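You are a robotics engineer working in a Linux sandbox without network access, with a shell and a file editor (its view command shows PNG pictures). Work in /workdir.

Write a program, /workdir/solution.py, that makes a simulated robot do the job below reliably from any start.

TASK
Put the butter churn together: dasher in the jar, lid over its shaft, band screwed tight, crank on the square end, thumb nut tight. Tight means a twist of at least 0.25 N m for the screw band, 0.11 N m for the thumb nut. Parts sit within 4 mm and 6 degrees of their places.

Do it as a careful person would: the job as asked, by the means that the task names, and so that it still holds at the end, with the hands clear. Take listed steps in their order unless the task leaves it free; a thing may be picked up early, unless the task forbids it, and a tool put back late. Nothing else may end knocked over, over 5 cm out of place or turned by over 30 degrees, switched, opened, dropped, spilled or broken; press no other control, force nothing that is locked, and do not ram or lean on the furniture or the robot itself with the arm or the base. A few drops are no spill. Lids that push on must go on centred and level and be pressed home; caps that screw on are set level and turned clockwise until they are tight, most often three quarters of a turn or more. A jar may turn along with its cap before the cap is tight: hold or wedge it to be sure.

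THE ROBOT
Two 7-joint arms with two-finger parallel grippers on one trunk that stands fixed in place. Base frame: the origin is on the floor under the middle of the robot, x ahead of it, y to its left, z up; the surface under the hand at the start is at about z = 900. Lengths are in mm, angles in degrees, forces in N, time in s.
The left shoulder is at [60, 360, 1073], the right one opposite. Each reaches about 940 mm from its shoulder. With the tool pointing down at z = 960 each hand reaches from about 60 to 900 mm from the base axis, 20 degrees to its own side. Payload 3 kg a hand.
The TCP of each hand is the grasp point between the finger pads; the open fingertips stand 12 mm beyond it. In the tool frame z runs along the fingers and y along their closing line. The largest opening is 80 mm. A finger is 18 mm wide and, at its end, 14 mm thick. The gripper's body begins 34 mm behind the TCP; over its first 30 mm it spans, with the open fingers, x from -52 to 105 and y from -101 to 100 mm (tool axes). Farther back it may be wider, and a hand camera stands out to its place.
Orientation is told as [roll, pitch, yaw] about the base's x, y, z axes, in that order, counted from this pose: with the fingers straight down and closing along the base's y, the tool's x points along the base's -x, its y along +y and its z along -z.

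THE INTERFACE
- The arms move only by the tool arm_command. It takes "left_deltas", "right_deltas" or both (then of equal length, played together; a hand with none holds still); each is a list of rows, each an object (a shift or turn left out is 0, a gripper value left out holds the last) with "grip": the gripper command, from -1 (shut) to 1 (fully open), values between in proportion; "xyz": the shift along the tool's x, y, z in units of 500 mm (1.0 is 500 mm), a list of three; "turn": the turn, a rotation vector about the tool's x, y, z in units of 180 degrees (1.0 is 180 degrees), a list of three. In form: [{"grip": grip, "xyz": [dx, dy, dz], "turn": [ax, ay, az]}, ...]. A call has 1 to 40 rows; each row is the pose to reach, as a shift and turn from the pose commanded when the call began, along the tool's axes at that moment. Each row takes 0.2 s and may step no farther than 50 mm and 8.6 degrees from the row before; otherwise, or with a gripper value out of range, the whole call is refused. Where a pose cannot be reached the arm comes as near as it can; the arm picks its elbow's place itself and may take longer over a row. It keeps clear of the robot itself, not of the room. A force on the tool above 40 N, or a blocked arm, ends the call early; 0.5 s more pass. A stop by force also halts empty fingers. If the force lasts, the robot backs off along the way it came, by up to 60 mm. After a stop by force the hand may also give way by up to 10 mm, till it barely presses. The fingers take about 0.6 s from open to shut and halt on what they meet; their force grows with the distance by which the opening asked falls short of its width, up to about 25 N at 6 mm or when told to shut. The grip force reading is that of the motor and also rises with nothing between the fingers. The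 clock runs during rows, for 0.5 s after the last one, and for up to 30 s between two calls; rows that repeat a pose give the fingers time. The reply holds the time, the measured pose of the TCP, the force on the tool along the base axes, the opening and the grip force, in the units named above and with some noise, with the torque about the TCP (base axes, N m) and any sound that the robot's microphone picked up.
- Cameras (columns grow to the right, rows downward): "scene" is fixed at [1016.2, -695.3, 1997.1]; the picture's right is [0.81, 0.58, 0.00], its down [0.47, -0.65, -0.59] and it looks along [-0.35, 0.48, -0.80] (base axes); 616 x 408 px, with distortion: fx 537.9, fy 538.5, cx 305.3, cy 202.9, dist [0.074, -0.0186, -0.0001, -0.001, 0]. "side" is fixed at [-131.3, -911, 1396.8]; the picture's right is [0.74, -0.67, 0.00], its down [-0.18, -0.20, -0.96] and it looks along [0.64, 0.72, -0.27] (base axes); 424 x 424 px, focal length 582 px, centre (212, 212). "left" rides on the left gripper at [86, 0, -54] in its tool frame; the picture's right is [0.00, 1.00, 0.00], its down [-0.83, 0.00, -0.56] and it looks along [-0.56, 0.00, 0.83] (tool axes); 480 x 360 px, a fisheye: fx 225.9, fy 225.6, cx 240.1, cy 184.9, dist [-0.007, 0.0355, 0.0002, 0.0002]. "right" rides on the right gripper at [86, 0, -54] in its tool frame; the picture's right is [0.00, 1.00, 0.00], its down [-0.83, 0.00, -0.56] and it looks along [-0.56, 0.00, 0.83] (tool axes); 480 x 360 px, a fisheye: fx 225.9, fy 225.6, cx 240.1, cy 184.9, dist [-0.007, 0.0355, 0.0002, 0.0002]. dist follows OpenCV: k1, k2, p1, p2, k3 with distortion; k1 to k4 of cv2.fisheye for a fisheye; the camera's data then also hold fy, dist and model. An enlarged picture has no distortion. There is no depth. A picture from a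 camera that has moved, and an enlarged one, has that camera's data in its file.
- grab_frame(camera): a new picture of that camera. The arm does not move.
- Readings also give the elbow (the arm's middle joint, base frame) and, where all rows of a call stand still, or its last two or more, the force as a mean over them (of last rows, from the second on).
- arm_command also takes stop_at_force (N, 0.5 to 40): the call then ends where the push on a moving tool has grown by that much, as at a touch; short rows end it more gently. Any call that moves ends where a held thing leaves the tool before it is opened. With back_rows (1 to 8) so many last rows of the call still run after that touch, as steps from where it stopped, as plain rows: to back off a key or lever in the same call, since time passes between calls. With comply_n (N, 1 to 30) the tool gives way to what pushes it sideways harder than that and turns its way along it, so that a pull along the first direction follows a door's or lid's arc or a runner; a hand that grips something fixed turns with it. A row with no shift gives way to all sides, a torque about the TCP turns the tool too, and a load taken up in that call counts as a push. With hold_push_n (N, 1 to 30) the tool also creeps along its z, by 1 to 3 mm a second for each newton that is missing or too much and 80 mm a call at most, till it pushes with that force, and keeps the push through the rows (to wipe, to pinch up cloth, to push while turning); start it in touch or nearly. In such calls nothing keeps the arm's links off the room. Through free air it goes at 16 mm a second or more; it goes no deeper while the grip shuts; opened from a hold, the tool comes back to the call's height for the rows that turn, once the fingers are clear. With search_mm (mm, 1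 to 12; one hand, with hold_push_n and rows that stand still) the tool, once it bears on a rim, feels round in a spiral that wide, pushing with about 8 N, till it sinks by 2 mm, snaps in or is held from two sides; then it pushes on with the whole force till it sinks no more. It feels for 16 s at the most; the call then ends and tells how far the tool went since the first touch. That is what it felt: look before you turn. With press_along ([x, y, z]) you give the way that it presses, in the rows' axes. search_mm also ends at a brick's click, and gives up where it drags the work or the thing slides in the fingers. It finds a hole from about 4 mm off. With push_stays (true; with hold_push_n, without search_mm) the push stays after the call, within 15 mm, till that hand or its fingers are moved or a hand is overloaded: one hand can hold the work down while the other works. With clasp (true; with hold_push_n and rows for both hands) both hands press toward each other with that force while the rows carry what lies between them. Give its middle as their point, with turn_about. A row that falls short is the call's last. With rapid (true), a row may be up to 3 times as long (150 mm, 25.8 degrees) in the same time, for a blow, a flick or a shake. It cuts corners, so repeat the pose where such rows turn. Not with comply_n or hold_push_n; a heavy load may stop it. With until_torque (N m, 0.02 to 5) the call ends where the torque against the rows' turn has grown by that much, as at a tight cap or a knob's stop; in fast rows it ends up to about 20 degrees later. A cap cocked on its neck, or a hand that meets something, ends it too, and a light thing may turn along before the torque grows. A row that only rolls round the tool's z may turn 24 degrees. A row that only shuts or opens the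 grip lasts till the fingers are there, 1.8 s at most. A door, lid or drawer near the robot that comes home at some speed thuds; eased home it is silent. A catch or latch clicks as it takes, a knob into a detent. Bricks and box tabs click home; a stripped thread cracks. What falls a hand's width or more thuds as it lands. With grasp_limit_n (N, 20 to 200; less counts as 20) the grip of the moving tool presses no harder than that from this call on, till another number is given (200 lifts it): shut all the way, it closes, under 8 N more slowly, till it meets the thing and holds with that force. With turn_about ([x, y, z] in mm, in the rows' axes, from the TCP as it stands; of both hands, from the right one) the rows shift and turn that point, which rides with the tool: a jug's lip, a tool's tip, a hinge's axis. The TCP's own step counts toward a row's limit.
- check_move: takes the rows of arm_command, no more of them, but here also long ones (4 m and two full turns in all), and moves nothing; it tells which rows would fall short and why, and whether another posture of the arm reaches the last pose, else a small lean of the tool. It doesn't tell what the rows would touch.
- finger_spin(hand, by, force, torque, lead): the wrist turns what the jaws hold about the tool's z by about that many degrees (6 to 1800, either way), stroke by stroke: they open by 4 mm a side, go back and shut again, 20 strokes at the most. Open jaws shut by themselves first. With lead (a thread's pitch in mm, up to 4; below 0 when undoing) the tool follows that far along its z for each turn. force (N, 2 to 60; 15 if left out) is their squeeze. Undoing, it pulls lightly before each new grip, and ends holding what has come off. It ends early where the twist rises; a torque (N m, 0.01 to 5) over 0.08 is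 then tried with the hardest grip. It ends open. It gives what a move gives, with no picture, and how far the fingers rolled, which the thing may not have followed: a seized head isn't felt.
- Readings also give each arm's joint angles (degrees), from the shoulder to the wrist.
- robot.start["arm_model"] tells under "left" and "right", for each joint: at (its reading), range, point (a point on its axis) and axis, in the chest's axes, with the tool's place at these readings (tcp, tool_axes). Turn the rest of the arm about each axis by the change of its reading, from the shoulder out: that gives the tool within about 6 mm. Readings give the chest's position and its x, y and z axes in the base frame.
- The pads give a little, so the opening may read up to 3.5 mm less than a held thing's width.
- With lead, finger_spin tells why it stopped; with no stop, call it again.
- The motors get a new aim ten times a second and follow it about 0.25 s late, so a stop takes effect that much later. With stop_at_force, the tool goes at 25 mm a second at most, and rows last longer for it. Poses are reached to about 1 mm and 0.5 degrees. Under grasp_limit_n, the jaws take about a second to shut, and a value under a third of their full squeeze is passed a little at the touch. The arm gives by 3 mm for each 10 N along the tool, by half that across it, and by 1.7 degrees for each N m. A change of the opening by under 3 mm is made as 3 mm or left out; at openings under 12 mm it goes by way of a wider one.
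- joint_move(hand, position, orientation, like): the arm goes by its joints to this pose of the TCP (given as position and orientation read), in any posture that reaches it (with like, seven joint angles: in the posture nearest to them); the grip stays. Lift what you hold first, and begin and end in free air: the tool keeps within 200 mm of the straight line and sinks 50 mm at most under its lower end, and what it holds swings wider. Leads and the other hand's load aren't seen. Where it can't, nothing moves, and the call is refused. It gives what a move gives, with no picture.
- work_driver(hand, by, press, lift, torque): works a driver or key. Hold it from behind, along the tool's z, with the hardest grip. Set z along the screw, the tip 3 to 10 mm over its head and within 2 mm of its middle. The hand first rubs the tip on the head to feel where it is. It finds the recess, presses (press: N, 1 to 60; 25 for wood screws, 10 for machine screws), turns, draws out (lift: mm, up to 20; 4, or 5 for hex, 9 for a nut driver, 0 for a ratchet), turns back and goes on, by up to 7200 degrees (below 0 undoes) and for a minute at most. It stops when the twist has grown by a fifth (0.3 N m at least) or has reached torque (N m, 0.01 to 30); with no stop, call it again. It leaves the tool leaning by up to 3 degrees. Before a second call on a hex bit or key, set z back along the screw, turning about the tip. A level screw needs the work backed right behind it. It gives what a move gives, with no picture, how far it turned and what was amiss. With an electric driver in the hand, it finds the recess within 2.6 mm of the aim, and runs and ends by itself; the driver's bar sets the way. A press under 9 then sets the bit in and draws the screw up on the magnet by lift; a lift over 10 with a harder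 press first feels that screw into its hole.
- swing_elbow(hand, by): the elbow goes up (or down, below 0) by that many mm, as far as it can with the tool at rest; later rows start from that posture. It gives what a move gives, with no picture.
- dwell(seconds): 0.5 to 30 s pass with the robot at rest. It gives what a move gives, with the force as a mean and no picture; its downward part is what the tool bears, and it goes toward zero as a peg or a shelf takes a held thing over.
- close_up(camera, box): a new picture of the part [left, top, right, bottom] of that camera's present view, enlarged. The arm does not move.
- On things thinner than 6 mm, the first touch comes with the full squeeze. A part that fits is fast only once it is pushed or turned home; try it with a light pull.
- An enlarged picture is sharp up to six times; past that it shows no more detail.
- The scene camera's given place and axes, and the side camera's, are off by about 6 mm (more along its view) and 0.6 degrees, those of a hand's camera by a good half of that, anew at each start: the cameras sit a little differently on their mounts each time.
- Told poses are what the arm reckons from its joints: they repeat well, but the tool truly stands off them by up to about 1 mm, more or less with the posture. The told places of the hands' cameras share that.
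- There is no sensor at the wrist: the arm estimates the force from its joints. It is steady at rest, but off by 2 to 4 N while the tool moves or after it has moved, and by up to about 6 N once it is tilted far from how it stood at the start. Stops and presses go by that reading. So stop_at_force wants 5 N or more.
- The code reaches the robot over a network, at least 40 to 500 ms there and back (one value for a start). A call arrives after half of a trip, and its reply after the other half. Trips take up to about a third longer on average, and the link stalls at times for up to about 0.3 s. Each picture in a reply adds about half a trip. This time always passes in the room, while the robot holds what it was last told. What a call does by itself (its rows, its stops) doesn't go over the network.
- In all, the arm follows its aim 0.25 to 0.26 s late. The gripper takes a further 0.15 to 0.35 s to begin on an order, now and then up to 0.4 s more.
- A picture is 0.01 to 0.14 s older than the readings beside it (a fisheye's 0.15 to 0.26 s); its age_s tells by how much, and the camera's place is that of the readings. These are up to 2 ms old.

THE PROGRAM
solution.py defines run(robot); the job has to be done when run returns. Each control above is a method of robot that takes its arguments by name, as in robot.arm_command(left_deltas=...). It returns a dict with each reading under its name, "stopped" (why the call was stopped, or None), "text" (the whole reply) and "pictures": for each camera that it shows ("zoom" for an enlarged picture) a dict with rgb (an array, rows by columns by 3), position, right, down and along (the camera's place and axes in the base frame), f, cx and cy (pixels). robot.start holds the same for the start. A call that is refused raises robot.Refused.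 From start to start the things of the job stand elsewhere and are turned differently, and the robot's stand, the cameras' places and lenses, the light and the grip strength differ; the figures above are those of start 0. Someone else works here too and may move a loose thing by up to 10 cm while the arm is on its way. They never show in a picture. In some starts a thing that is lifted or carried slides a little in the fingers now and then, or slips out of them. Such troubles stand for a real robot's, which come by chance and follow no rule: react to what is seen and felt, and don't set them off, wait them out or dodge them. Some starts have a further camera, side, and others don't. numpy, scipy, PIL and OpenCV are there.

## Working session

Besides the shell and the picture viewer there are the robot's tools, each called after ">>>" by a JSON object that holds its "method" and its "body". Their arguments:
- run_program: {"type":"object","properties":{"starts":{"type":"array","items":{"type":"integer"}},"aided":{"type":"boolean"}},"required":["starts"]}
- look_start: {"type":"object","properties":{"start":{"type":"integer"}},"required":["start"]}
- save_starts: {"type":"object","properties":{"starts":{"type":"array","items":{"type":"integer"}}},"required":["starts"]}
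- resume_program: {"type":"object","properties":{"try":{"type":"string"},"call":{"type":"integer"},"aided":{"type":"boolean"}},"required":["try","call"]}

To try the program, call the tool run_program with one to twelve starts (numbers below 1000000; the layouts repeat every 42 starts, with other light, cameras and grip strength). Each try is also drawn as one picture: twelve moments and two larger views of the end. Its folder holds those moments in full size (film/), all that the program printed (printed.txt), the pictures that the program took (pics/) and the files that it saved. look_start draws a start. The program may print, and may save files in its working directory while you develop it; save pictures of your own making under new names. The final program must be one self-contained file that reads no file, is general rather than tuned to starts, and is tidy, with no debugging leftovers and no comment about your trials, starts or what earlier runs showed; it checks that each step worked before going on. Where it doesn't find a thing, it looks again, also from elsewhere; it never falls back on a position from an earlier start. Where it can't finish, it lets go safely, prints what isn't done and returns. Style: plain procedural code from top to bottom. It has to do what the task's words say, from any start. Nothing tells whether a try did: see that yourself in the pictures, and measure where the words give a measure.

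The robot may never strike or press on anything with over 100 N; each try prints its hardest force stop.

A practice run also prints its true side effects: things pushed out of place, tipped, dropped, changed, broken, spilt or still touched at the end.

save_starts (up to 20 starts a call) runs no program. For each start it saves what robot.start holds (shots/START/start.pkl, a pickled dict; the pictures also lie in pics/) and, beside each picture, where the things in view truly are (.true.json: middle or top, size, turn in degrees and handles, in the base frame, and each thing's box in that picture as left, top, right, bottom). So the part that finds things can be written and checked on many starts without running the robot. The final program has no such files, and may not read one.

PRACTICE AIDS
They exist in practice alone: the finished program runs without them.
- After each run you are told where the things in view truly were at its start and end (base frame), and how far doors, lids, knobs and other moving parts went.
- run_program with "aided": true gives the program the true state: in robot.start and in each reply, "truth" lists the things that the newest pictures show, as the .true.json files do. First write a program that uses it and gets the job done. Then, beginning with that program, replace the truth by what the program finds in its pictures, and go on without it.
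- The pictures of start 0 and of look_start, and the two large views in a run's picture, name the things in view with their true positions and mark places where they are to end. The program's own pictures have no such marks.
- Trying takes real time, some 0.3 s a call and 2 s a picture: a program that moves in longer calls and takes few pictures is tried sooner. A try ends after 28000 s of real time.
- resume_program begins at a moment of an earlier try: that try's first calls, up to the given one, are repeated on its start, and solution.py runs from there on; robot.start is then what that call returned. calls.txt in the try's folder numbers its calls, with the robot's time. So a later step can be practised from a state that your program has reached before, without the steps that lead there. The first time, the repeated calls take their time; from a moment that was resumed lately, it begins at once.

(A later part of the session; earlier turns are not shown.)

```bash
cd /workdir/dev; cat head.py geo.py shapes.py
```

```text
import cv2
import numpy as np
from scipy import ndimage
from scipy.spatial import cKDTree
from scipy.spatial.transform import Rotation

HANDS = ('left', 'right')
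STATE = {}

# ---------------------------------------------------------------- poses

DOWN = np.diag([-1.0, 1.0, -1.0])


def pose(p=(0, 0, 0), R=None):
    T = np.eye(4)
    T[:3, 3] = p
    if R is not None:
        T[:3, :3] = R
    return T


def spin(axis, degrees):
    return Rotation.from_euler(axis, degrees, degrees=True).as_matrix()


def inv(T):
    return pose(-T[:3, :3].T @ T[:3, 3], T[:3, :3].T)


def apply(T, points):
    return np.asarray(points, float) @ T[:3, :3].T + T[:3, 3]


def nudged(T, d):
    """T shifted by d[:3] mm and turned about its own origin by d[3:] degrees (outer axes)."""
    return pose(T[:3, 3] + d[:3], Rotation.from_rotvec(d[3:6], degrees=True).as_matrix() @ T[:3, :3])


def gap(A, B):
    """The nudge that takes A to B."""
    return np.r_[B[:3, 3] - A[:3, 3], Rotation.from_matrix(B[:3, :3] @ A[:3, :3].T).as_rotvec(degrees=True)]


def raised(T, dz):
    return pose(T[:3, 3] + [0, 0, dz], T[:3, :3])


def tilt_of(T):
    return np.degrees(np.arccos(np.clip(T[2, 2], -1, 1)))


def yaw_of(T):
    return np.degrees(np.arctan2(T[1, 0], T[0, 0]))


def unit(v):
    return v / np.maximum(np.linalg.norm(v, axis=-1, keepdims=True), 1e-9)


# ---------------------------------------------------------------- shapes of the parts
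# A shape is a list of pieces in the part's own frame (z up its axis, origin at its foot):
#   ('round', x, y, radius, z0, z1, edges)       a solid cylinder; edges from top, bottom and sides
#   ('block', x, y, half_x, half_y, z0, z1, edges)  a solid box
#   ('ring', x, y, radius, z) and ('line', corners)  lines that hide nothing


def square(half, z):
    return ('line', [(half, half, z), (-half, half, z), (-half, -half, z), (half, -half, z), (half, half, z)])


def paddle(along_x):
    """Two opposite blades of the dasher."""
    rim = [(6, 0), (22.8, 0), (25.3, 2.5), (25.3, 65), (19.8, 70.7), (6, 70.7)]
    lines = [('line', [(s * a, b, z) if along_x else (b, s * a, z) for a, z in rim]) for s in (1, -1) for b in (2.45, -2.45)]
    return lines + [('block', 0, 0) + ((25.2, 2.4) if along_x else (2.4, 25.2)) + (0, 65, '')]


TIP = [('round', 0, 0, 2.54, 186.2, 196.1, 'ts'), ('ring', 0, 0, 1.5, 197.5), ('block', 0, 0, 3.07, 3.07, 172.5, 186.2, 'ts')]
SHAPES = {
    'jar': [('ring', 0, 0, 28.2, 150), ('ring', 0, 0, 30.3, 150), ('ring', 0, 0, 45.7, 115), ('round', 0, 0, 47, 10, 106, 's')],
    'dasher': TIP + [('round', 0, 0, 5.05, 70.7, 172.2, 'ts')] + paddle(True) + paddle(False),
    'lid': [('round', 0, 0, 30.8, 4.4, 6.4, 't'), ('round', 0, 0, 27, 0, 4.4, ''), ('round', 0, 0, 10.92, 6.4, 31.2, 'bs'), ('ring', 0, 0, 10.1, 32), ('ring', 0, 0, 5.45, 32)],
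    'band': [('round', 0, 0, 33.7, 2, 16.3, 'ts'), ('ring', 0, 0, 24.95, 16.3), ('round', 0, 0, 34.3, 0.2, 1.5, 'b')],
    'crank': [('round', 0, 0, 10.0, 0, 14.2, 'tbs'), square(3.42, 14.2), ('block', 28, 0, 20, 6.3, 0, 5.1, ''),
              ('line', [(11, 6.3, 5.1), (45, 6.3, 5.1)]), ('line', [(11, -6.3, 5.1), (45, -6.3, 5.1)]), ('round', 56, 0, 8.5, 12, 39, 'ts')],
    'nut': [('round', 0, 0, 10.6, 3.9, 13.1, 'tbs'), ('ring', 0, 0, 2.83, 14), ('round', 0, 0, 7.63, 0, 3.8, 'b')],
}


def raised_shape(shape, dz):
    pieces = []
    for kind, *d in shape:
        if kind == 'line':
            pieces.append((kind, [(x, y, z + dz) for x, y, z in d[0]]))
        else:
            pieces.append((kind, *d[:3], d[3] + dz) if kind == 'ring' else (kind, *d[:-3], d[-3] + dz, d[-2] + dz, d[-1]))
    return pieces


def outline(shape, eye, step):
    """Points along the edges of a shape as they are seen from eye, with their directions and their piece's number."""
    points, ways, pieces = [], [], []

    def add(p, t, k):
        points.append(p), ways.append(t), pieces.append(np.full(len(p), k))

    def line(a, b, k):
        a, b = np.array(a, float), np.array(b, float)
        n = max(2, int(np.linalg.norm(b - a) / step))
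        add(a + (np.arange(n)[:, None] + 0.5) / n * (b - a), np.tile(unit(b - a), (n, 1)), k)

    def ring(x, y, r, z, k):
        a = np.linspace(0, 2 * np.pi, max(8, int(2 * np.pi * r / step)), endpoint=False)
        add(np.c_[x + r * np.cos(a), y + r * np.sin(a), 0 * a + z], np.c_[-np.sin(a), np.cos(a), 0 * a], k)

    for k, (kind, *d) in enumerate(shape):
        if kind == 'ring':
            ring(*d, k)
        elif kind == 'line':
            for a, b in zip(d[0], d[0][1:]):
                line(a, b, k)
        elif kind == 'round':
            x, y, r, z0, z1, edges = d
            for z in [z1] * ('t' in edges) + [z0] * ('b' in edges):
                ring(x, y, r, z, k + (0.1 if z == z1 else 0.2))
            far = np.hypot(eye[0] - x, eye[1] - y)
            if 's' in edges and far > 1.2 * r:
                for s in (1, -1):
                    a = np.arctan2(eye[1] - y, eye[0] - x) + s * np.arccos(r / far)
                    ends = [(x + r * np.cos(a), y + r * np.sin(a), z) for z in (z0, z1)[::s]]
                    line(*ends, k + 0.3)
        else:
            x, y, hx, hy, z0, z1, edges = d
            corners = [(x + hx, y + hy), (x - hx, y + hy), (x - hx, y - hy), (x + hx, y - hy)]
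            for a, b in zip(corners, corners[1:] + corners[:1]):
                for z in [z1] * ('t' in edges) + [z0] * ('b' in edges):
                    line(a + (z,), b + (z,), k + (0.1 if z == z1 else 0.2))
                if 's' in edges:
                    line(a + (z0,), a + (z1,), k + 0.3)
    return np.vstack(points), np.vstack(ways), np.concatenate(pieces)


def hidden(points, eye, shape, grow=-0.15):
    """Which points lie behind a solid piece of the shape."""
    ray = eye - points
    ray = np.where(abs(ray) < 1e-9, 1e-9, ray)
    out = np.zeros(len(points), bool)
    for kind, *d in shape:
        if kind == 'round':
            x, y, r, z0, z1, _ = d
            t = np.sort(np.c_[z0 - grow - points[:, 2], z1 + grow - points[:, 2]] / ray[:, 2:], 1)
            lo, hi = np.maximum(t[:, 0], 0), np.minimum(t[:, 1], 1)
            p = points[:, :2] - (x, y)
            t = np.clip(-(p * ray[:, :2]).sum(1) / (ray[:, :2] ** 2).sum(1), lo, hi)
            out |= (lo < hi) & (np.linalg.norm(p + t[:, None] * ray[:, :2], axis=1) < r + grow)
        elif kind == 'block':
            x, y, hx, hy, z0, z1, _ = d
            a = (np.array([x - hx, y - hy, z0]) - grow - points) / ray
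            b = (np.array([x + hx, y + hy, z1]) + grow - points) / ray
            out |= np.maximum(np.minimum(a, b).max(1), 0) < np.minimum(np.maximum(a, b).min(1), 1)
    return out


def gripper_shape(width):
    """What of the gripper stands in its own camera's view, in the tool frame."""
    shape = [('block', 0, 0, 26, 101, -100, -35, '')]
    for s in (1, -1):
        shape += [('block', 0, s * (width / 2 + 7), 9, 7, -9, 12, ''), ('block', 0, s * (width / 2 + 13), 10, 10, -22, -4, ''),
                  ('block', 0, s * (width / 2 + 17), 11, 11, -36, -20, '')]
    return shape


def finger_edges(width):
    """The edges of the fingers and of the palm that the hand's camera sees, in the tool frame."""
    edges = [((9, 1, 9.1), (9, 12.5, 9.1)), ((9, 9.28, 7), (9, 9.28, -5)), ((9, 14.34, 6), (9, 14.34, -5)),
             ((9, 1.5, -6), (9, 7, -6)), ((-8.87, 1, -6), (-8.87, 7, -6)), ((8, 8.11, -6), (-7.9, 8.11, -6)),
             ((9, 16.75, -8), (9, 26.43, -23)), ((9, 9.08, -8), (9, 17.77, -22)), ((-8.87, 8.67, -8), (-8.87, 12.98, -16))]
    palm = ('line', [(16.2, -45, -35.18), (16.2, 45, -35.18)])
    return [palm] + [('line', [(x, s * (width / 2 + y), z) for x, y, z in edge]) for s in (1, -1) for edge in edges]


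BODY = [('block', 0, 0, 20, 102, -80, -34, ''), ('block', 0, 0, 31, 102, -112, -80, ''), ('block', -41, 0, 11, 16, -80, -45, ''),
        ('block', 85, 0, 11, 18, -82, -48, ''), ('block', 103, 0, 7, 18, -82, -60, ''), ('block', 52, 0, 24, 14, -100, -62, '')]
WRIST = [('block', 0, 60, 25, 32, -152, -112, ''), ('round', 0, 0, 45, -260, -112, '')]


def surface(shape, step=12.0):
    """Points all over the solid pieces and the rings of a shape."""
    points = []
    for kind, *d in shape:
        if kind != 'line':
            x, y, half_x, half_y, z0, z1 = {'block': d[:6], 'round': d[:3] + d[2:5], 'ring': d[:3] + d[2:4] + d[3:4]}[kind]
            half = np.array([half_x, half_y, (z1 - z0) / 2])
            cube = np.stack(np.meshgrid(*(np.linspace(-1, 1, int(2 * h / step) + 2) for h in half)), -1).reshape(-1, 3)
            cube = cube[abs(cube).max(1) == 1]
            if kind != 'block':
                cube[:, :2] = unit(cube[:, :2]) * abs(cube[:, :2]).max(1, keepdims=True)
            points.append(cube * half + [x, y, (z0 + z1) / 2])
    return np.vstack(points)


def hand_points(opening=None):
    """Points on the hand in the tool frame; without an opening, the fingers are left out."""
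    return np.vstack([surface(BODY + (gripper_shape(opening)[1:] if opening else []), 14), surface(WRIST, 28)])
```

```bash
cd /workdir/dev; cat vision.py arm.py motion.py
```

```text
# ---------------------------------------------------------------- fitting shapes to pictures


def make_view(picture, T, blockers=()):
    """A picture with its camera's pose and the shapes that hide parts of it."""
    return {'T': T, 'f': np.array([picture['f'], picture.get('fy', picture['f'])]),
            'c': np.array([picture['cx'], picture['cy']]) - 0.5, 'model': picture.get('model'), 'dist': picture.get('dist'),
            'rgb': picture['rgb'], 'tone': np.log(picture['rgb'].astype(np.float32) + 40), 'blockers': list(blockers), 'slopes': {}}


def bent(angle, k):
    return angle * np.polyval(np.r_[k[::-1], 1], angle * angle)


def project(view, points):
    q = apply(inv(view['T']), points)
    if view['model'] == 'fisheye':
        r = np.hypot(q[..., :1], q[..., 1:2]) + 1e-9
        flat = q[..., :2] / r * bent(np.arctan2(r, q[..., 2:]), view['dist'])
    else:
        flat = q[..., :2] / np.maximum(q[..., 2:], 1.0)
    return flat * view['f'] + view['c']


def in_picture(view, uv, border=3):
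    h, w = view['rgb'].shape[:2]
    inside = (uv[..., 0] > border) & (uv[..., 0] < w - border) & (uv[..., 1] > border) & (uv[..., 1] < h - border)
    if view['model'] == 'fisheye':
        inside &= np.linalg.norm(uv - view['c'], axis=-1) < 0.5 * w
    return inside


def unblocked(view, points):
    clear = np.ones(len(points), bool)
    for shape, T in view['blockers']:
        clear &= ~hidden(apply(inv(T), points), apply(inv(T), view['T'][:3, 3]), shape, 0.8)
    return clear


def sample(image, uv):
    flat = uv.reshape(-1, 2).astype(np.float32)
    padded = np.zeros((-(-len(flat) // 1024) * 1024, 2), np.float32)
    padded[:len(flat)] = flat
    out = cv2.remap(image, padded.reshape(-1, 1024, 2), None, cv2.INTER_LINEAR, borderMode=cv2.BORDER_REPLICATE)
    return out.reshape((-1,) + image.shape[2:])[:len(flat)].reshape(uv.shape[:-1] + image.shape[2:])


def pixels_per_mm(view, point):
    return np.linalg.norm(project(view, point + view['T'][:3, 0]) - project(view, point))


def visible_edges(view, shape, T, step):
    """The edge points of a shape at T that the view shows: in the shape's frame, with their normals in the picture."""
    eye = apply(inv(T), view['T'][:3, 3])
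    points, ways, pieces = outline(shape, eye, step)
    uv = project(view, apply(T, points))
    along = project(view, apply(T, points + 0.1 * ways)) - uv
    keep = ~hidden(points, eye, shape) & unblocked(view, apply(T, points)) & in_picture(view, uv)
    return points[keep], unit(along[keep]) @ [[0, -1], [1, 0]], pieces[keep]


def edge_strength(view, uv, normals, blur):
    """How clearly an edge with these normals passes through the pixels uv, from 0 to 1."""
    blur = round(max(blur, 0.7), 1)
    if blur not in view['slopes']:
        soft = cv2.GaussianBlur(view['tone'], (0, 0), blur)
        gx, gy = (cv2.Sobel(soft, cv2.CV_32F, dx, 1 - dx, scale=blur / 8) for dx in (1, 0))
        view['slopes'][blur] = np.dstack([(gx * gx).sum(2), (gx * gy).sum(2), (gy * gy).sum(2)])
    xx, xy, yy = np.moveaxis(sample(view['slopes'][blur], uv), -1, 0)
    nx, ny = normals[..., 0], normals[..., 1]
    across = xx * nx * nx + 2 * xy * nx * ny + yy * ny * ny
    return np.maximum(across - 2 * (xx + yy - across), 0) / (xx + yy + 0.06 ** 2) * in_picture(view, uv)


def search(views, shape, poses, shifts, grain):
    """The best of the poses, each shifted by each of shifts, with its score."""
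    best = (None, -1.0)
    for T in np.reshape(poses, (-1, 4, 4)):
        total, count = np.zeros(len(shifts)), 1e-9
        for view in views:
            points, normals, _ = visible_edges(view, shape, T, 1.5 * grain)
            if len(points):
                uv = project(view, apply(T, points) + shifts[:, None])
                total += edge_strength(view, uv, normals, 0.6 * grain * pixels_per_mm(view, apply(T, points.mean(0)))).sum(1)
                count += len(points)
        if total.max() / count > best[1]:
            best = (nudged(T, np.r_[shifts[total.argmax()], 0, 0, 0]), total.max() / count)
    return best


def grid(reach, grain):
    """Shifts on a lattice that reaches so far along x, y and z."""
    axes = [np.arange(-int(r / grain), int(r / grain) + 1) * grain for r in reach]
    return np.stack(np.meshgrid(*axes), -1).reshape(-1, 3).astype(float)


def nearest_edges(view, uv, normals, window):
    """How far along its normal the picture's edge lies from each point (pixels), and how clear it is."""
    steps = np.arange(-2 * (int(window) + 4), 2 * (int(window) + 4) + 1) / 2
    beside = normals @ [[0, 1], [-1, 0]]
    strip = uv[:, None, None] + normals[:, None, None] * steps[:, None, None] + beside[:, None, None] * np.arange(-2, 3)[:, None]
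    profile = sample(view['tone'], strip).mean(2)
    slope = np.linalg.norm(ndimage.gaussian_filter1d(profile, 2.0, axis=1, order=1, mode='nearest'), axis=2) * 2
    peak = np.zeros(slope.shape, bool)
    peak[:, 1:-1] = (slope[:, 1:-1] >= slope[:, :-2]) & (slope[:, 1:-1] > slope[:, 2:]) & (abs(steps[1:-1]) <= window)
    k = np.clip((peak * np.sqrt(slope) * np.exp(-(steps / window) ** 2)).argmax(1), 1, len(steps) - 2)
    a, b, c = (slope[np.arange(len(k)), k + j] for j in (-1, 0, 1))
    found = peak[np.arange(len(k)), k]
    offset = steps[k] + 0.25 * np.clip((a - c) / np.minimum(a - 2 * b + c, -1e-9), -1, 1)
    return offset, found * b ** 2 / (b ** 2 + 0.04 ** 2)


def fit(views, shape, T, doubt, reach=2.0, prior=None, step=1.0, axes=np.eye(3)):
    """Move a shape from T until its edges lie on the pictures' edges.

    doubt gives the standard deviations (mm, degrees) by which it may be off prior, along and about axes. Returns the
    pose and the share of its visible edges that the pictures bear out.
    """
    prior = T if prior is None else prior
    stiff = np.kron(np.eye(2), axes) @ np.diag(1 / np.maximum(doubt, 1e-3) ** 2) @ np.kron(np.eye(2), axes).T
    support = 0.0
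    for window in np.geomspace(reach, 0.3, 8):
        rows, misses, weights, borne = [], [], [], []
        for view in views:
            points, normals, _ = visible_edges(view, shape, T, step)
            if len(points) < 5:
                continue
            scale = pixels_per_mm(view, apply(T, points.mean(0)))
            uv = project(view, apply(T, points))
            span = max(window * scale, 2.5)
            offset, clear = nearest_edges(view, uv, normals, span)
            moved = [project(view, apply(nudged(T, 0.01 * e), points)) - uv for e in np.eye(6)]
            rows.append(np.stack([(m * normals).sum(1) for m in moved], 1) * 100 / span)
            misses.append(offset / span), weights.append(clear), borne.append(clear * (abs(offset) < 0.7 * span))
        if not rows:
            return T, 0.0
        J, miss, weight = np.vstack(rows), np.concatenate(misses), np.concatenate(weights)
        d = np.zeros(6)
        for _ in range(4):
            w = weight / (1 + ((miss - J @ d) / 0.3) ** 2)
            d = np.linalg.solve(J.T @ (w[:, None] * J) + stiff, J.T @ (w * miss) + stiff @ gap(T, prior))
        T, support = nudged(T, d), np.concatenate(borne).mean()
    return T, support


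# ---------------------------------------------------------------- the arms' geometry
# A stance is a tool pose written as x, y, z, yaw, lean, roll. With a positive lean the camera's side of the hand dips.


def pose_of(stances):
    stances = np.asarray(stances, float)
    T = np.zeros(stances.shape[:-1] + (4, 4))
    turn = Rotation.from_euler('ZYX', stances[..., 3:].reshape(-1, 3) * [1, -1, 1], degrees=True).as_matrix()
    T[..., :3, :3], T[..., :3, 3], T[..., 3, 3] = (turn @ DOWN).reshape(T[..., :3, :3].shape), stances[..., :3], 1
    return T


def stance_of(hand, T):
    """The stance of a tool pose, with the yaw counted the way the wrist can turn."""
    angles = Rotation.from_matrix((T[..., :3, :3] @ DOWN).reshape(-1, 3, 3)).as_euler('ZYX', degrees=True) * [1, -1, 1]
    stances = np.concatenate([T[..., :3, 3], angles.reshape(T.shape[:-2] + (3,))], -1)
    middle = bearing(hand, stances) + (45 if hand == 'right' else -45)
    stances[..., 3] = (stances[..., 3] - middle + 180) % 360 - 180 + middle
    return stances


def shoulder(hand):
    return apply(STATE['chest'], STATE['arms'][hand]['point'][0])


def bearing(hand, points):
    way = np.asarray(points)[..., :2] - shoulder(hand)[:2]
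    return np.degrees(np.arctan2(way[..., 1], way[..., 0]))


def links(hand, q):
    """For rows of joint angles: the tool's axes and place, and a point on each joint with its axis."""
    arm = STATE['arms'][hand]
    R, p = np.tile(STATE['chest'][:3, :3], (len(q), 1, 1)), STATE['chest'][:3, 3]
    points, axes = [], []
    for axis, point, angle in zip(unit(np.array(arm['axis'])), np.array(arm['point']), np.radians(q - arm['at']).T):
        points.append(R @ point + p), axes.append(R @ axis)
        R = R @ Rotation.from_rotvec(angle[:, None] * axis).as_matrix()
        p = points[-1] - R @ point
    return R @ np.array(arm['tool_axes']).T, R @ arm['tcp'] + p, np.stack(points, 1), np.stack(axes, 1)


def follow(hand, q, routes):
    """Play routes of stances through from the joint angles q, as the arm would.

    Returns the joint angles at each stance and the ease up to there: the least distance in degrees from a joint's end,
    from the stretched arm and from a swinging shoulder. It is negative where the arm would fall short.
    """
    low, high = np.array(STATE['arms'][hand]['range']).T + np.array([[0, 0, 0, 30, 0, 0, 0], [0] * 7])
    q = np.tile(q, (len(routes), 1)) if np.ndim(q) == 1 else np.array(q, float)
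    ease, angles, eases = np.full(len(q), 99.0), [], []
    for a, b in zip(routes.swapaxes(0, 1), routes.swapaxes(0, 1)[1:]):
        count = int((abs(b - a) / [30, 30, 30, 9, 6, 6]).max()) + 1
        for share in np.r_[np.arange(1, count + 1) / count, 1]:
            T = pose_of(a + share * (b - a))
            R, p, points, axes = links(hand, q)
            miss = np.c_[(T[:, :3, 3] - p) / 1000, Rotation.from_matrix(T[:, :3, :3] @ R.swapaxes(1, 2)).as_rotvec()]
            J = np.concatenate([np.cross(axes, p[:, None] - points) / 1000, axes], 2)
            step = np.degrees(J @ np.linalg.solve(J.swapaxes(1, 2) @ J + 1e-5 * np.eye(6), miss[..., None]))[..., 0]
            q = q + np.clip(step, -40, 40)
            ease = np.minimum(ease, np.minimum(np.minimum(q - low, high - q).min(1), 2 * (30 - abs(step).max(1))))
        angles.append(q), eases.append(ease)
    return np.stack(angles, 1), np.stack(eases, 1)


# ---------------------------------------------------------------- moving and looking


def act(control, **arguments):
    reply = getattr(STATE['robot'], control)(**arguments)
    if 'left_position' in reply:
        STATE['read'] = reply
    heard(reply)  # dev
    return reply


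def reading(hand, what):
    return np.array(STATE['read'][hand + '_' + what], float)


def tool(hand):
    return pose(reading(hand, 'position'), spin('xyz', reading(hand, 'orientation')) @ DOWN)


def commanded(hand):
    return STATE['aims'].setdefault(hand, (tool(hand), 0))[0]


def send(paths, opening=None, **options):
    """One call that takes each hand through its tool poses. Keeps track of the commanded poses, from which rows count."""
    deltas = {}
    for hand, poses in paths.items():
        steps = [gap(np.eye(4), inv(commanded(hand)) @ T) for T in poses]
        grip = {} if opening is None else {'grip': float(np.clip(opening / 40 - 1, -1, 1))}
        deltas[hand + '_deltas'] = [dict(grip, xyz=(d[:3] / 500).tolist(), turn=(d[3:] / 180).tolist()) for d in steps]
    reply = act('arm_command', **deltas, **options)
    arrived = not reply['stopped']
    for hand, poses in paths.items():
        miss, count = gap(poses[-1], tool(hand)), STATE['aims'].pop(hand)[1]
        there = np.linalg.norm(miss[:3]) < 2.5 and np.linalg.norm(miss[3:]) < 1.3
        if there and not reply['stopped'] and 'hold_push_n' not in options:
            STATE['aims'][hand] = (nudged(poses[-1], miss / (count + 1)), min(count + 1, 6))
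        arrived &= there or 'out of reach' not in reply['text']
    return arrived


def rows_through(hand, targets, step):
    """The stances of the rows that lead from the commanded pose through the targets."""
    corners = stance_of(hand, np.array([commanded(hand)] + list(np.reshape(targets, (-1, 4, 4)))))
    rows = []
    for a, b in zip(corners, corners[1:]):
        turn = np.hypot(b[3] - a[3], np.linalg.norm(b[4:] - a[4:])) + 0.7 * abs(b[5] - a[5])
        count = int(max(np.linalg.norm(b[:3] - a[:3]) / step, turn / 8.0)) + 1
        rows += [a + (b - a) * k / count for k in range(1, count + 1)]
    return rows


def move_hands(targets, opening=None, step=45.0, rest=0, **options):
    """Take each hand through one or more tool poses in straight lines. Tells whether they got there."""
    rows = {hand: rows_through(hand, goals, step) for hand, goals in targets.items()}
    total = max(map(len, rows.values())) + rest
    rows = {hand: np.array(own + own[-1:] * (total - len(own))) for hand, own in rows.items()}
    done = 0
    while done < total:
        swing = np.max([abs(own[done:, 3:] - own[done, 3:]).sum(1) for own in rows.values()], 0)
        count = min(40, np.argmax(np.r_[swing, 999] > 165))
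        if not send({hand: pose_of(own[done:done + count]) for hand, own in rows.items()}, opening, **options):
            return False
        done += count
    return True


def move(hand, targets, opening=None, step=45.0, rest=0, **options):
    return move_hands({hand: targets}, opening, step, rest, **options)


def jaws(hand, opening, **options):
    """Drive the fingers to this opening and return the width they then have."""
    act('arm_command', **{hand + '_deltas': [{'grip': float(np.clip(opening / 40 - 1, -1, 1))}]}, **options)
    return float(reading(hand, 'grip_width'))


def turned(T, centre, degrees, rise=0.0):
    """T turned about the upright line through centre."""
    return pose(np.add(centre, [0, 0, rise]), spin('z', degrees)) @ pose(-np.asarray(centre)) @ T


def hand_view(hand, picture):
    return make_view(picture, tool(hand) @ STATE['cameras'][hand], [(gripper_shape(reading(hand, 'grip_width')), tool(hand))])


def zoom(hand, points, border=10.0):
    """An enlarged view of these points and so many mm around them from this hand's camera."""
    lens = dict(STATE['lenses'][hand], T=tool(hand) @ STATE['cameras'][hand])
    size = np.array(lens['rgb'].shape[1::-1])
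    uv = np.clip(project(lens, points), 0, size)
    half = np.clip(np.ptp(uv, axis=0).max() / 2 + border * pixels_per_mm(lens, points.mean(0)), 40, 170)
    middle = np.clip((uv.min(0) + uv.max(0)) / 2, half, size - half)
    box = np.r_[middle - half, middle + half].round().astype(int).tolist()
    return keep(hand_view(hand, act('close_up', camera=hand, box=box)['pictures']['zoom']), hand)  # dev
    return hand_view(hand, act('close_up', camera=hand, box=box)['pictures']['zoom'])


def calibrate(hand):
    """Find how the hand's camera sits on its mount, from where it sees the fingers."""
    view = dict(zoom(hand, apply(tool(hand), [[0, 0, -3]]), 46), T=STATE['cameras'][hand], blockers=[])
    shape = finger_edges(reading(hand, 'grip_width'))
    T = search([view], shape, np.eye(4), grid([9, 9, 9], 1), 1)[0]
    T, support = fit([view], shape, T, np.array([4, 4, 4, 0.3, 0.3, 0.3]), prior=np.eye(4), step=0.6)
    STATE['cameras'][hand] = inv(T) @ view['T']
    return support


def begin(robot):
    STATE.clear()
    STATE.update(robot=robot, read=robot.start, arms=robot.start['arm_model'], floor=901.0, held=None, fitted=[], tight=[], failed=[],
                 chest=pose(robot.start['chest position'], np.array(robot.start['chest axes']).T),
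                 aims={}, trails={}, postures={}, parts={}, lenses={}, cameras={}, calibrated={})
    for hand in HANDS:
        picture = robot.start['pictures'][hand]
        u, _, v = np.linalg.svd(np.array([picture['right'], picture['down'], picture['along']]).T)
        STATE['lenses'][hand] = make_view(picture, pose(picture['position'], u @ v))
        STATE['cameras'][hand] = inv(tool(hand)) @ STATE['lenses'][hand]['T']
```

```bash
cd /workdir/dev; cat scene.py; cat dev.py
```

```text
# ---------------------------------------------------------------- the counter and what stands on it

CELL = 4.0
CORNER = np.array([320.0, -640.0])
CELLS = (200, 320)
LAYERS = 28

# What a part looks like from afar: rings of one colour, each as (colour, radius, height).
MARKS = {
    'jar': [('edge', 29.3, 150), ('edge', 46, 112), ('edge', 30, 141), ('bare', 62, 0)],
    'dasher': [('gold', 0, 20), ('gold', 0, 60), ('gold', 0, 112), ('gold', 0, 150), ('bare', 36, 150), ('bare', 50, 0)],
    'lid': [('red', 4, 20), ('pale', 23, 6), ('bare', 46, 0)],
    'band': [('gold', 30, 14), ('bare', 9, 0), ('bare', 52, 0)],
    'crank': [('red', 4, 6), ('bare', 26, 0)],
    'nut': [('gold', 4, 6), ('bare', 24, 0), ('bare', 12, 60)],
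}


def cell_points(height, stride=1):
    x, y = np.meshgrid(*(c + CELL * np.arange(0, n, stride) for c, n in zip(CORNER, CELLS)), indexing='ij')
    return np.stack([x, y, np.full(x.shape, STATE['floor'] + height)], -1)


def above(value, limit, width):
    return 0.5 + 0.5 * np.tanh((value - limit) / width)


def open_pixels(view):
    """Which pixels of a fisheye picture show the room, rather than the hand or what it holds."""
    h, w = view['rgb'].shape[:2]
    uv = np.stack(np.meshgrid(np.arange(1.0, w, 3), np.arange(1.0, h, 3)), -1).reshape(-1, 2)
    flat = (uv - view['c']) / view['f']
    angle = np.linspace(0, 1.5, 100)
    angle = np.interp(np.linalg.norm(flat, axis=1), bent(angle, view['dist']), angle)[:, None]
    clear = unblocked(view, apply(view['T'], 400 * np.c_[unit(flat) * np.sin(angle), np.cos(angle)])) & in_picture(view, uv)
    return cv2.resize(ndimage.minimum_filter(clear.reshape(h // 3, w // 3), 3).astype(np.float32), (w, h))


def colours(view):
    """For each pixel: whether it shows the room, and how much it is of the bare counter, of brass or wood, red, pale, on an edge."""
    if 'colours' not in view:
        shown, rgb = open_pixels(view), cv2.GaussianBlur(view['rgb'].astype(np.float32), (0, 0), 0.6)
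        uv = project(view, cell_points(0, 3)[13:])
        ground = sample(rgb, uv[sample(shown, uv) > 0.5])
        ground = np.median(ground[ground.sum(1) <= np.percentile(ground.sum(1), 50)], 0)
        r, g, b = np.moveaxis(np.log((rgb + 8) / (ground + 8)), 2, 0)
        gold, red = above(g - b, 0.08, 0.08) * above(g, 0.45, 0.25), above(r - g, 0.35, 0.15) * above(r, 0.45, 0.25)
        plain = (1 - gold) * (1 - red)
        maps = {'shown': 1, 'bare': plain * above(-g, -0.85, 0.2), 'gold': gold, 'red': red, 'pale': plain * above(g, 0.6, 0.4),
                'edge': above(ndimage.gaussian_gradient_magnitude(view['tone'].mean(2), 0.8), 0.035, 0.025)}
        maps['clear'] = ndimage.minimum_filter(maps['bare'], 3) > 0.75
        view['colours'] = {name: (shown * values).astype(np.float32) for name, values in maps.items()}
    return view['colours']


def colour_sums(views, names, points):
    """For each of these colours, its sum over the views at these points."""
    pixels = [project(view, points) for view in views]
    return [sum(sample(colours(view)[name], uv) for view, uv in zip(views, pixels)) for name in names]


def likely_places(views, name):
    """For each cell, how well the colours around it agree with this part standing there."""
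    score = np.ones(CELLS)
    for colour, radius, height in MARKS[name]:
        total, shown = colour_sums(views, (colour, 'shown'), cell_points(height))
        steps = np.arange(-int(radius / CELL) - 1, int(radius / CELL) + 2)
        ring = np.maximum(1 - abs(np.hypot(*np.meshgrid(steps, steps)) - radius / CELL), 0)
        score *= cv2.filter2D(total, -1, ring / ring.sum()) / (cv2.filter2D(shown, -1, ring / ring.sum()) + 0.3)
    return score


def on_map(cells, points):
    """The values that a map of the counter has under these points."""
    return sample(cells.astype(np.float32), ((points[..., :2] - CORNER) / CELL)[..., ::-1])


def map_counter(views):
    """Find where the counter is and what space over it is taken.

    Space is free where the bare counter is seen through it. The rest is taken where it hides counter that is known
    to be bare, or where it reaches all the way down.
    """
    bare, gold, red, shown = colour_sums(views, ('bare', 'gold', 'red', 'shown'), cell_points(0))
    patches = ndimage.label(ndimage.binary_opening(gold + red < 0.3 * shown - 0.4, iterations=4))[0]
    counter = np.maximum.accumulate(patches == np.bincount(patches[patches > 0]).argmax(), 0)
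    STATE['counter'] = cv2.morphologyEx(counter.astype(np.uint8), cv2.MORPH_CLOSE, np.ones((1, 45))) > 0
    bare = ndimage.binary_erosion((bare > 0.5 * shown + 0.5) & STATE['counter'])
    points = np.stack([cell_points(2 * CELL * (k + 1), 2) for k in range(LAYERS)], 2)
    clear, hiding, shown = np.zeros((3,) + points.shape[:-1])
    for view in views:
        eye, uv = view['T'][:3, 3], project(view, points)
        behind = eye + (points - eye) * (STATE['floor'] - eye[2]) / (points[..., 2:] - eye[2])
        clear += sample(colours(view)['clear'], uv)
        shown += sample(colours(view)['shown'], uv)
        hiding += (sample(colours(view)['shown'] - colours(view)['bare'], uv) > 0.6) * on_map(bare, behind)
    unseen = (clear < 0.7) & STATE['counter'][::2, ::2, None]
    lumps = ndimage.label(np.minimum.accumulate(unseen, 2) | (unseen & (hiding > 2.5)), np.ones((3, 3, 3)))[0]
    sure = (lumps > 0) & (np.bincount(lumps.ravel())[lumps] > 15)
    STATE['taken'] = ndimage.binary_dilation(sure, iterations=14, mask=(clear < 0.3 + 0.12 * shown) & ((shown > 7.5) | (hiding > 2.5)))


def find(views, name, shape, also=()):
    """Where the views show this part standing, among the likeliest places and those given: its pose and its score."""
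    likely = likely_places(views, name) * (ndimage.distance_transform_edt(STATE['counter']) > 3)
    peaks = np.argsort(-(likely * (likely == ndimage.maximum_filter(likely, 9))).ravel())[:6]
    found = []
    for place in list(cell_points(0).reshape(-1, 3)[peaks]) + list(also):
        near = [view for view in views if sample(colours(view)['shown'], project(view, place[None]))[0] > 0.5]
        near = sorted(near, key=lambda view: np.linalg.norm(view['T'][:3, 3] - place))[:6]
        turns = range(0, {'crank': 360, 'dasher': 90}.get(name, 1), 12)
        T = search(near, shape, [pose(place, spin('z', a)) for a in turns], grid([12, 12, 0], 3), 3)[0]
        found.append(search(near, shape, [T @ pose(R=spin('z', a)) for a in (-5, 0, 5)], grid([3, 3, 0], 1), 1))
    return max(found, key=lambda f: f[1] * (on_map(ndimage.maximum_filter(likely, 5), f[0][None, :3, 3])[0] + 0.01) ** 0.25)


def laid(name, R, place):
    """The pose with these axes in which a part rests on the counter with its middle over place."""
    points = surface(SHAPES[name], 3) @ R.T
    return pose(np.r_[place[:2] - points[:, :2].mean(0), STATE['floor'] - points[:, 2].min()], R)


def covered_places(views, known):
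    """The middles of the patches where something covers the counter that is not among the known things."""
    points = cell_points(7)
    clear, shown = colour_sums(views, ('clear', 'shown'), points)
    covered = (clear < 0.7 + 0.1 * shown) & (shown > 3) & ndimage.binary_erosion(STATE['counter'], iterations=2)
    covered[covered] = known.query(points[covered], distance_upper_bound=22)[0] > 22
    patches, count = ndimage.label(covered, np.ones((3, 3)))
    return [points[patches == k].mean(0) for k in range(1, count + 1) if (patches == k).sum() > 8]


def clutter_around(parts):
    """The taken space that is not that of these parts, as points."""
    points = np.stack([cell_points(2 * CELL * (k + 1), 2) for k in range(LAYERS)], 2)
    own = cKDTree(np.vstack([apply(P, surface(SHAPES[name], 6)) for name, P in parts.items()]))
    distance = np.zeros(STATE['taken'].shape)
    distance[STATE['taken']] = own.query(points[STATE['taken']])[0]
    lumps, count = ndimage.label(distance > 20, np.ones((3, 3, 3)))
    apart = np.r_[0, ndimage.maximum(distance, lumps, np.arange(1, count + 1))] > 60
    return points[apart[lumps]]

import pickle, types
np.set_printoptions(suppress=True, linewidth=250, precision=2)
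LOG = []
def note(*a):
    out = []
    for x in a:
        if isinstance(x, np.ndarray) and x.shape == (4, 4): x = '(%.1f %.1f %.1f y%.1f t%.1f)' % (*x[:3, 3], yaw_of(x), tilt_of(x))
        elif isinstance(x, (float, np.floating)) or (isinstance(x, np.ndarray) and x.ndim == 0): x = '%.2f' % x
        out.append(str(x))
    line = '%d c%d v%d ' % (STATE['read']['time_s'], STATE.get('calls', 0), STATE.get('n', 0)) + ' '.join(out)
    with open('log.txt', 'a') as f: f.write(line + '\n')
    if a[0] in ('SETBACK', 'SOUND', 'TRUTH'): print(line)
def heard(reply):
    STATE['calls'] = STATE.get('calls', 0) + 1
    for t in reply.get('truth') or []:
        if t['name'] in ('churn jar', 'wooden dasher', 'churn lid', 'crank', 'screw band', 'thumb nut'): STATE.setdefault('truth', {})[t['name'].split()[-1]] = t
    for l in reply['text'].split('\n'):
        if 'out of reach' in l: note('REACH', l[:400], reply['left_joint angles'], reply['right_joint angles'])
        if any(w in l.lower() for w in ('sound', 'thud', 'crack', 'click', 'microphone', 'heard')): note('SOUND', l[:150])
def rel(name):
    T = STATE.get('truth', {}); a = {'band': 'jar', 'nut': 'crank'}[name]
    return '' if name not in T or a not in T else 'rel %.0f %s %.0f' % ((T[name]['yaw'] - T[a]['yaw']) % 360, a, T[a]['yaw'])
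MID={'jar':75,'dasher':98.75,'lid':16,'band':8,'nut':7}
def off(name, T):
    t = STATE.get('truth', {}).get(name)
    if not t: return ''
    c = apply(T, [27.2, 0, 21] if name == 'crank' else [0, 0, MID[name]])
    return '{%.1f %.1f %.1f y%.0f t%s}' % (*(c - t['centre']), (yaw_of(T) - t['yaw'] + 180) % 360 - 180, t['tilt'])
def tell():
    act('grab_frame', camera='scene'); T = STATE.get('truth', {})
    note('TRUTH', ' '.join(f"{k}{[int(x) for x in T[k]['centre']]}y{T[k]['yaw']:.0f}t{T[k]['tilt']}" for k in SHAPES if k in T))
def keep(v, hand, name='z'):
    STATE['n'] = STATE.get('n', 0) + 1
    pickle.dump(dict(v, tool=tool(hand), tone=None, hand=hand, width=float(reading(hand, 'grip_width')), parts=dict(STATE['parts']), held=STATE['held'], truth=dict(STATE.get('truth', {}))), open('v%03d_%s.pkl' % (STATE['n'], name), 'wb'))
    return v
def checkpoint(name):
    note('CHECKPOINT', name)
    pickle.dump({k: v for k, v in STATE.items() if k != 'robot'}, open('state_%s.pkl' % name, 'wb'))
_act = act
def act(control, **arguments):
    reply = _act(control, **arguments)
    if control not in ('close_up', 'grab_frame', 'check_move'):
        with open('joints.txt', 'a') as f:
            for h in HANDS:
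                if h + '_deltas' in arguments or arguments.get('hand') == h:
                    f.write('c%d %s %s %s\n' % (STATE['calls'], h, stance_of(h, tool(h)).round(1).tolist(), list(reply[h + '_joint angles'])))
    return reply
```

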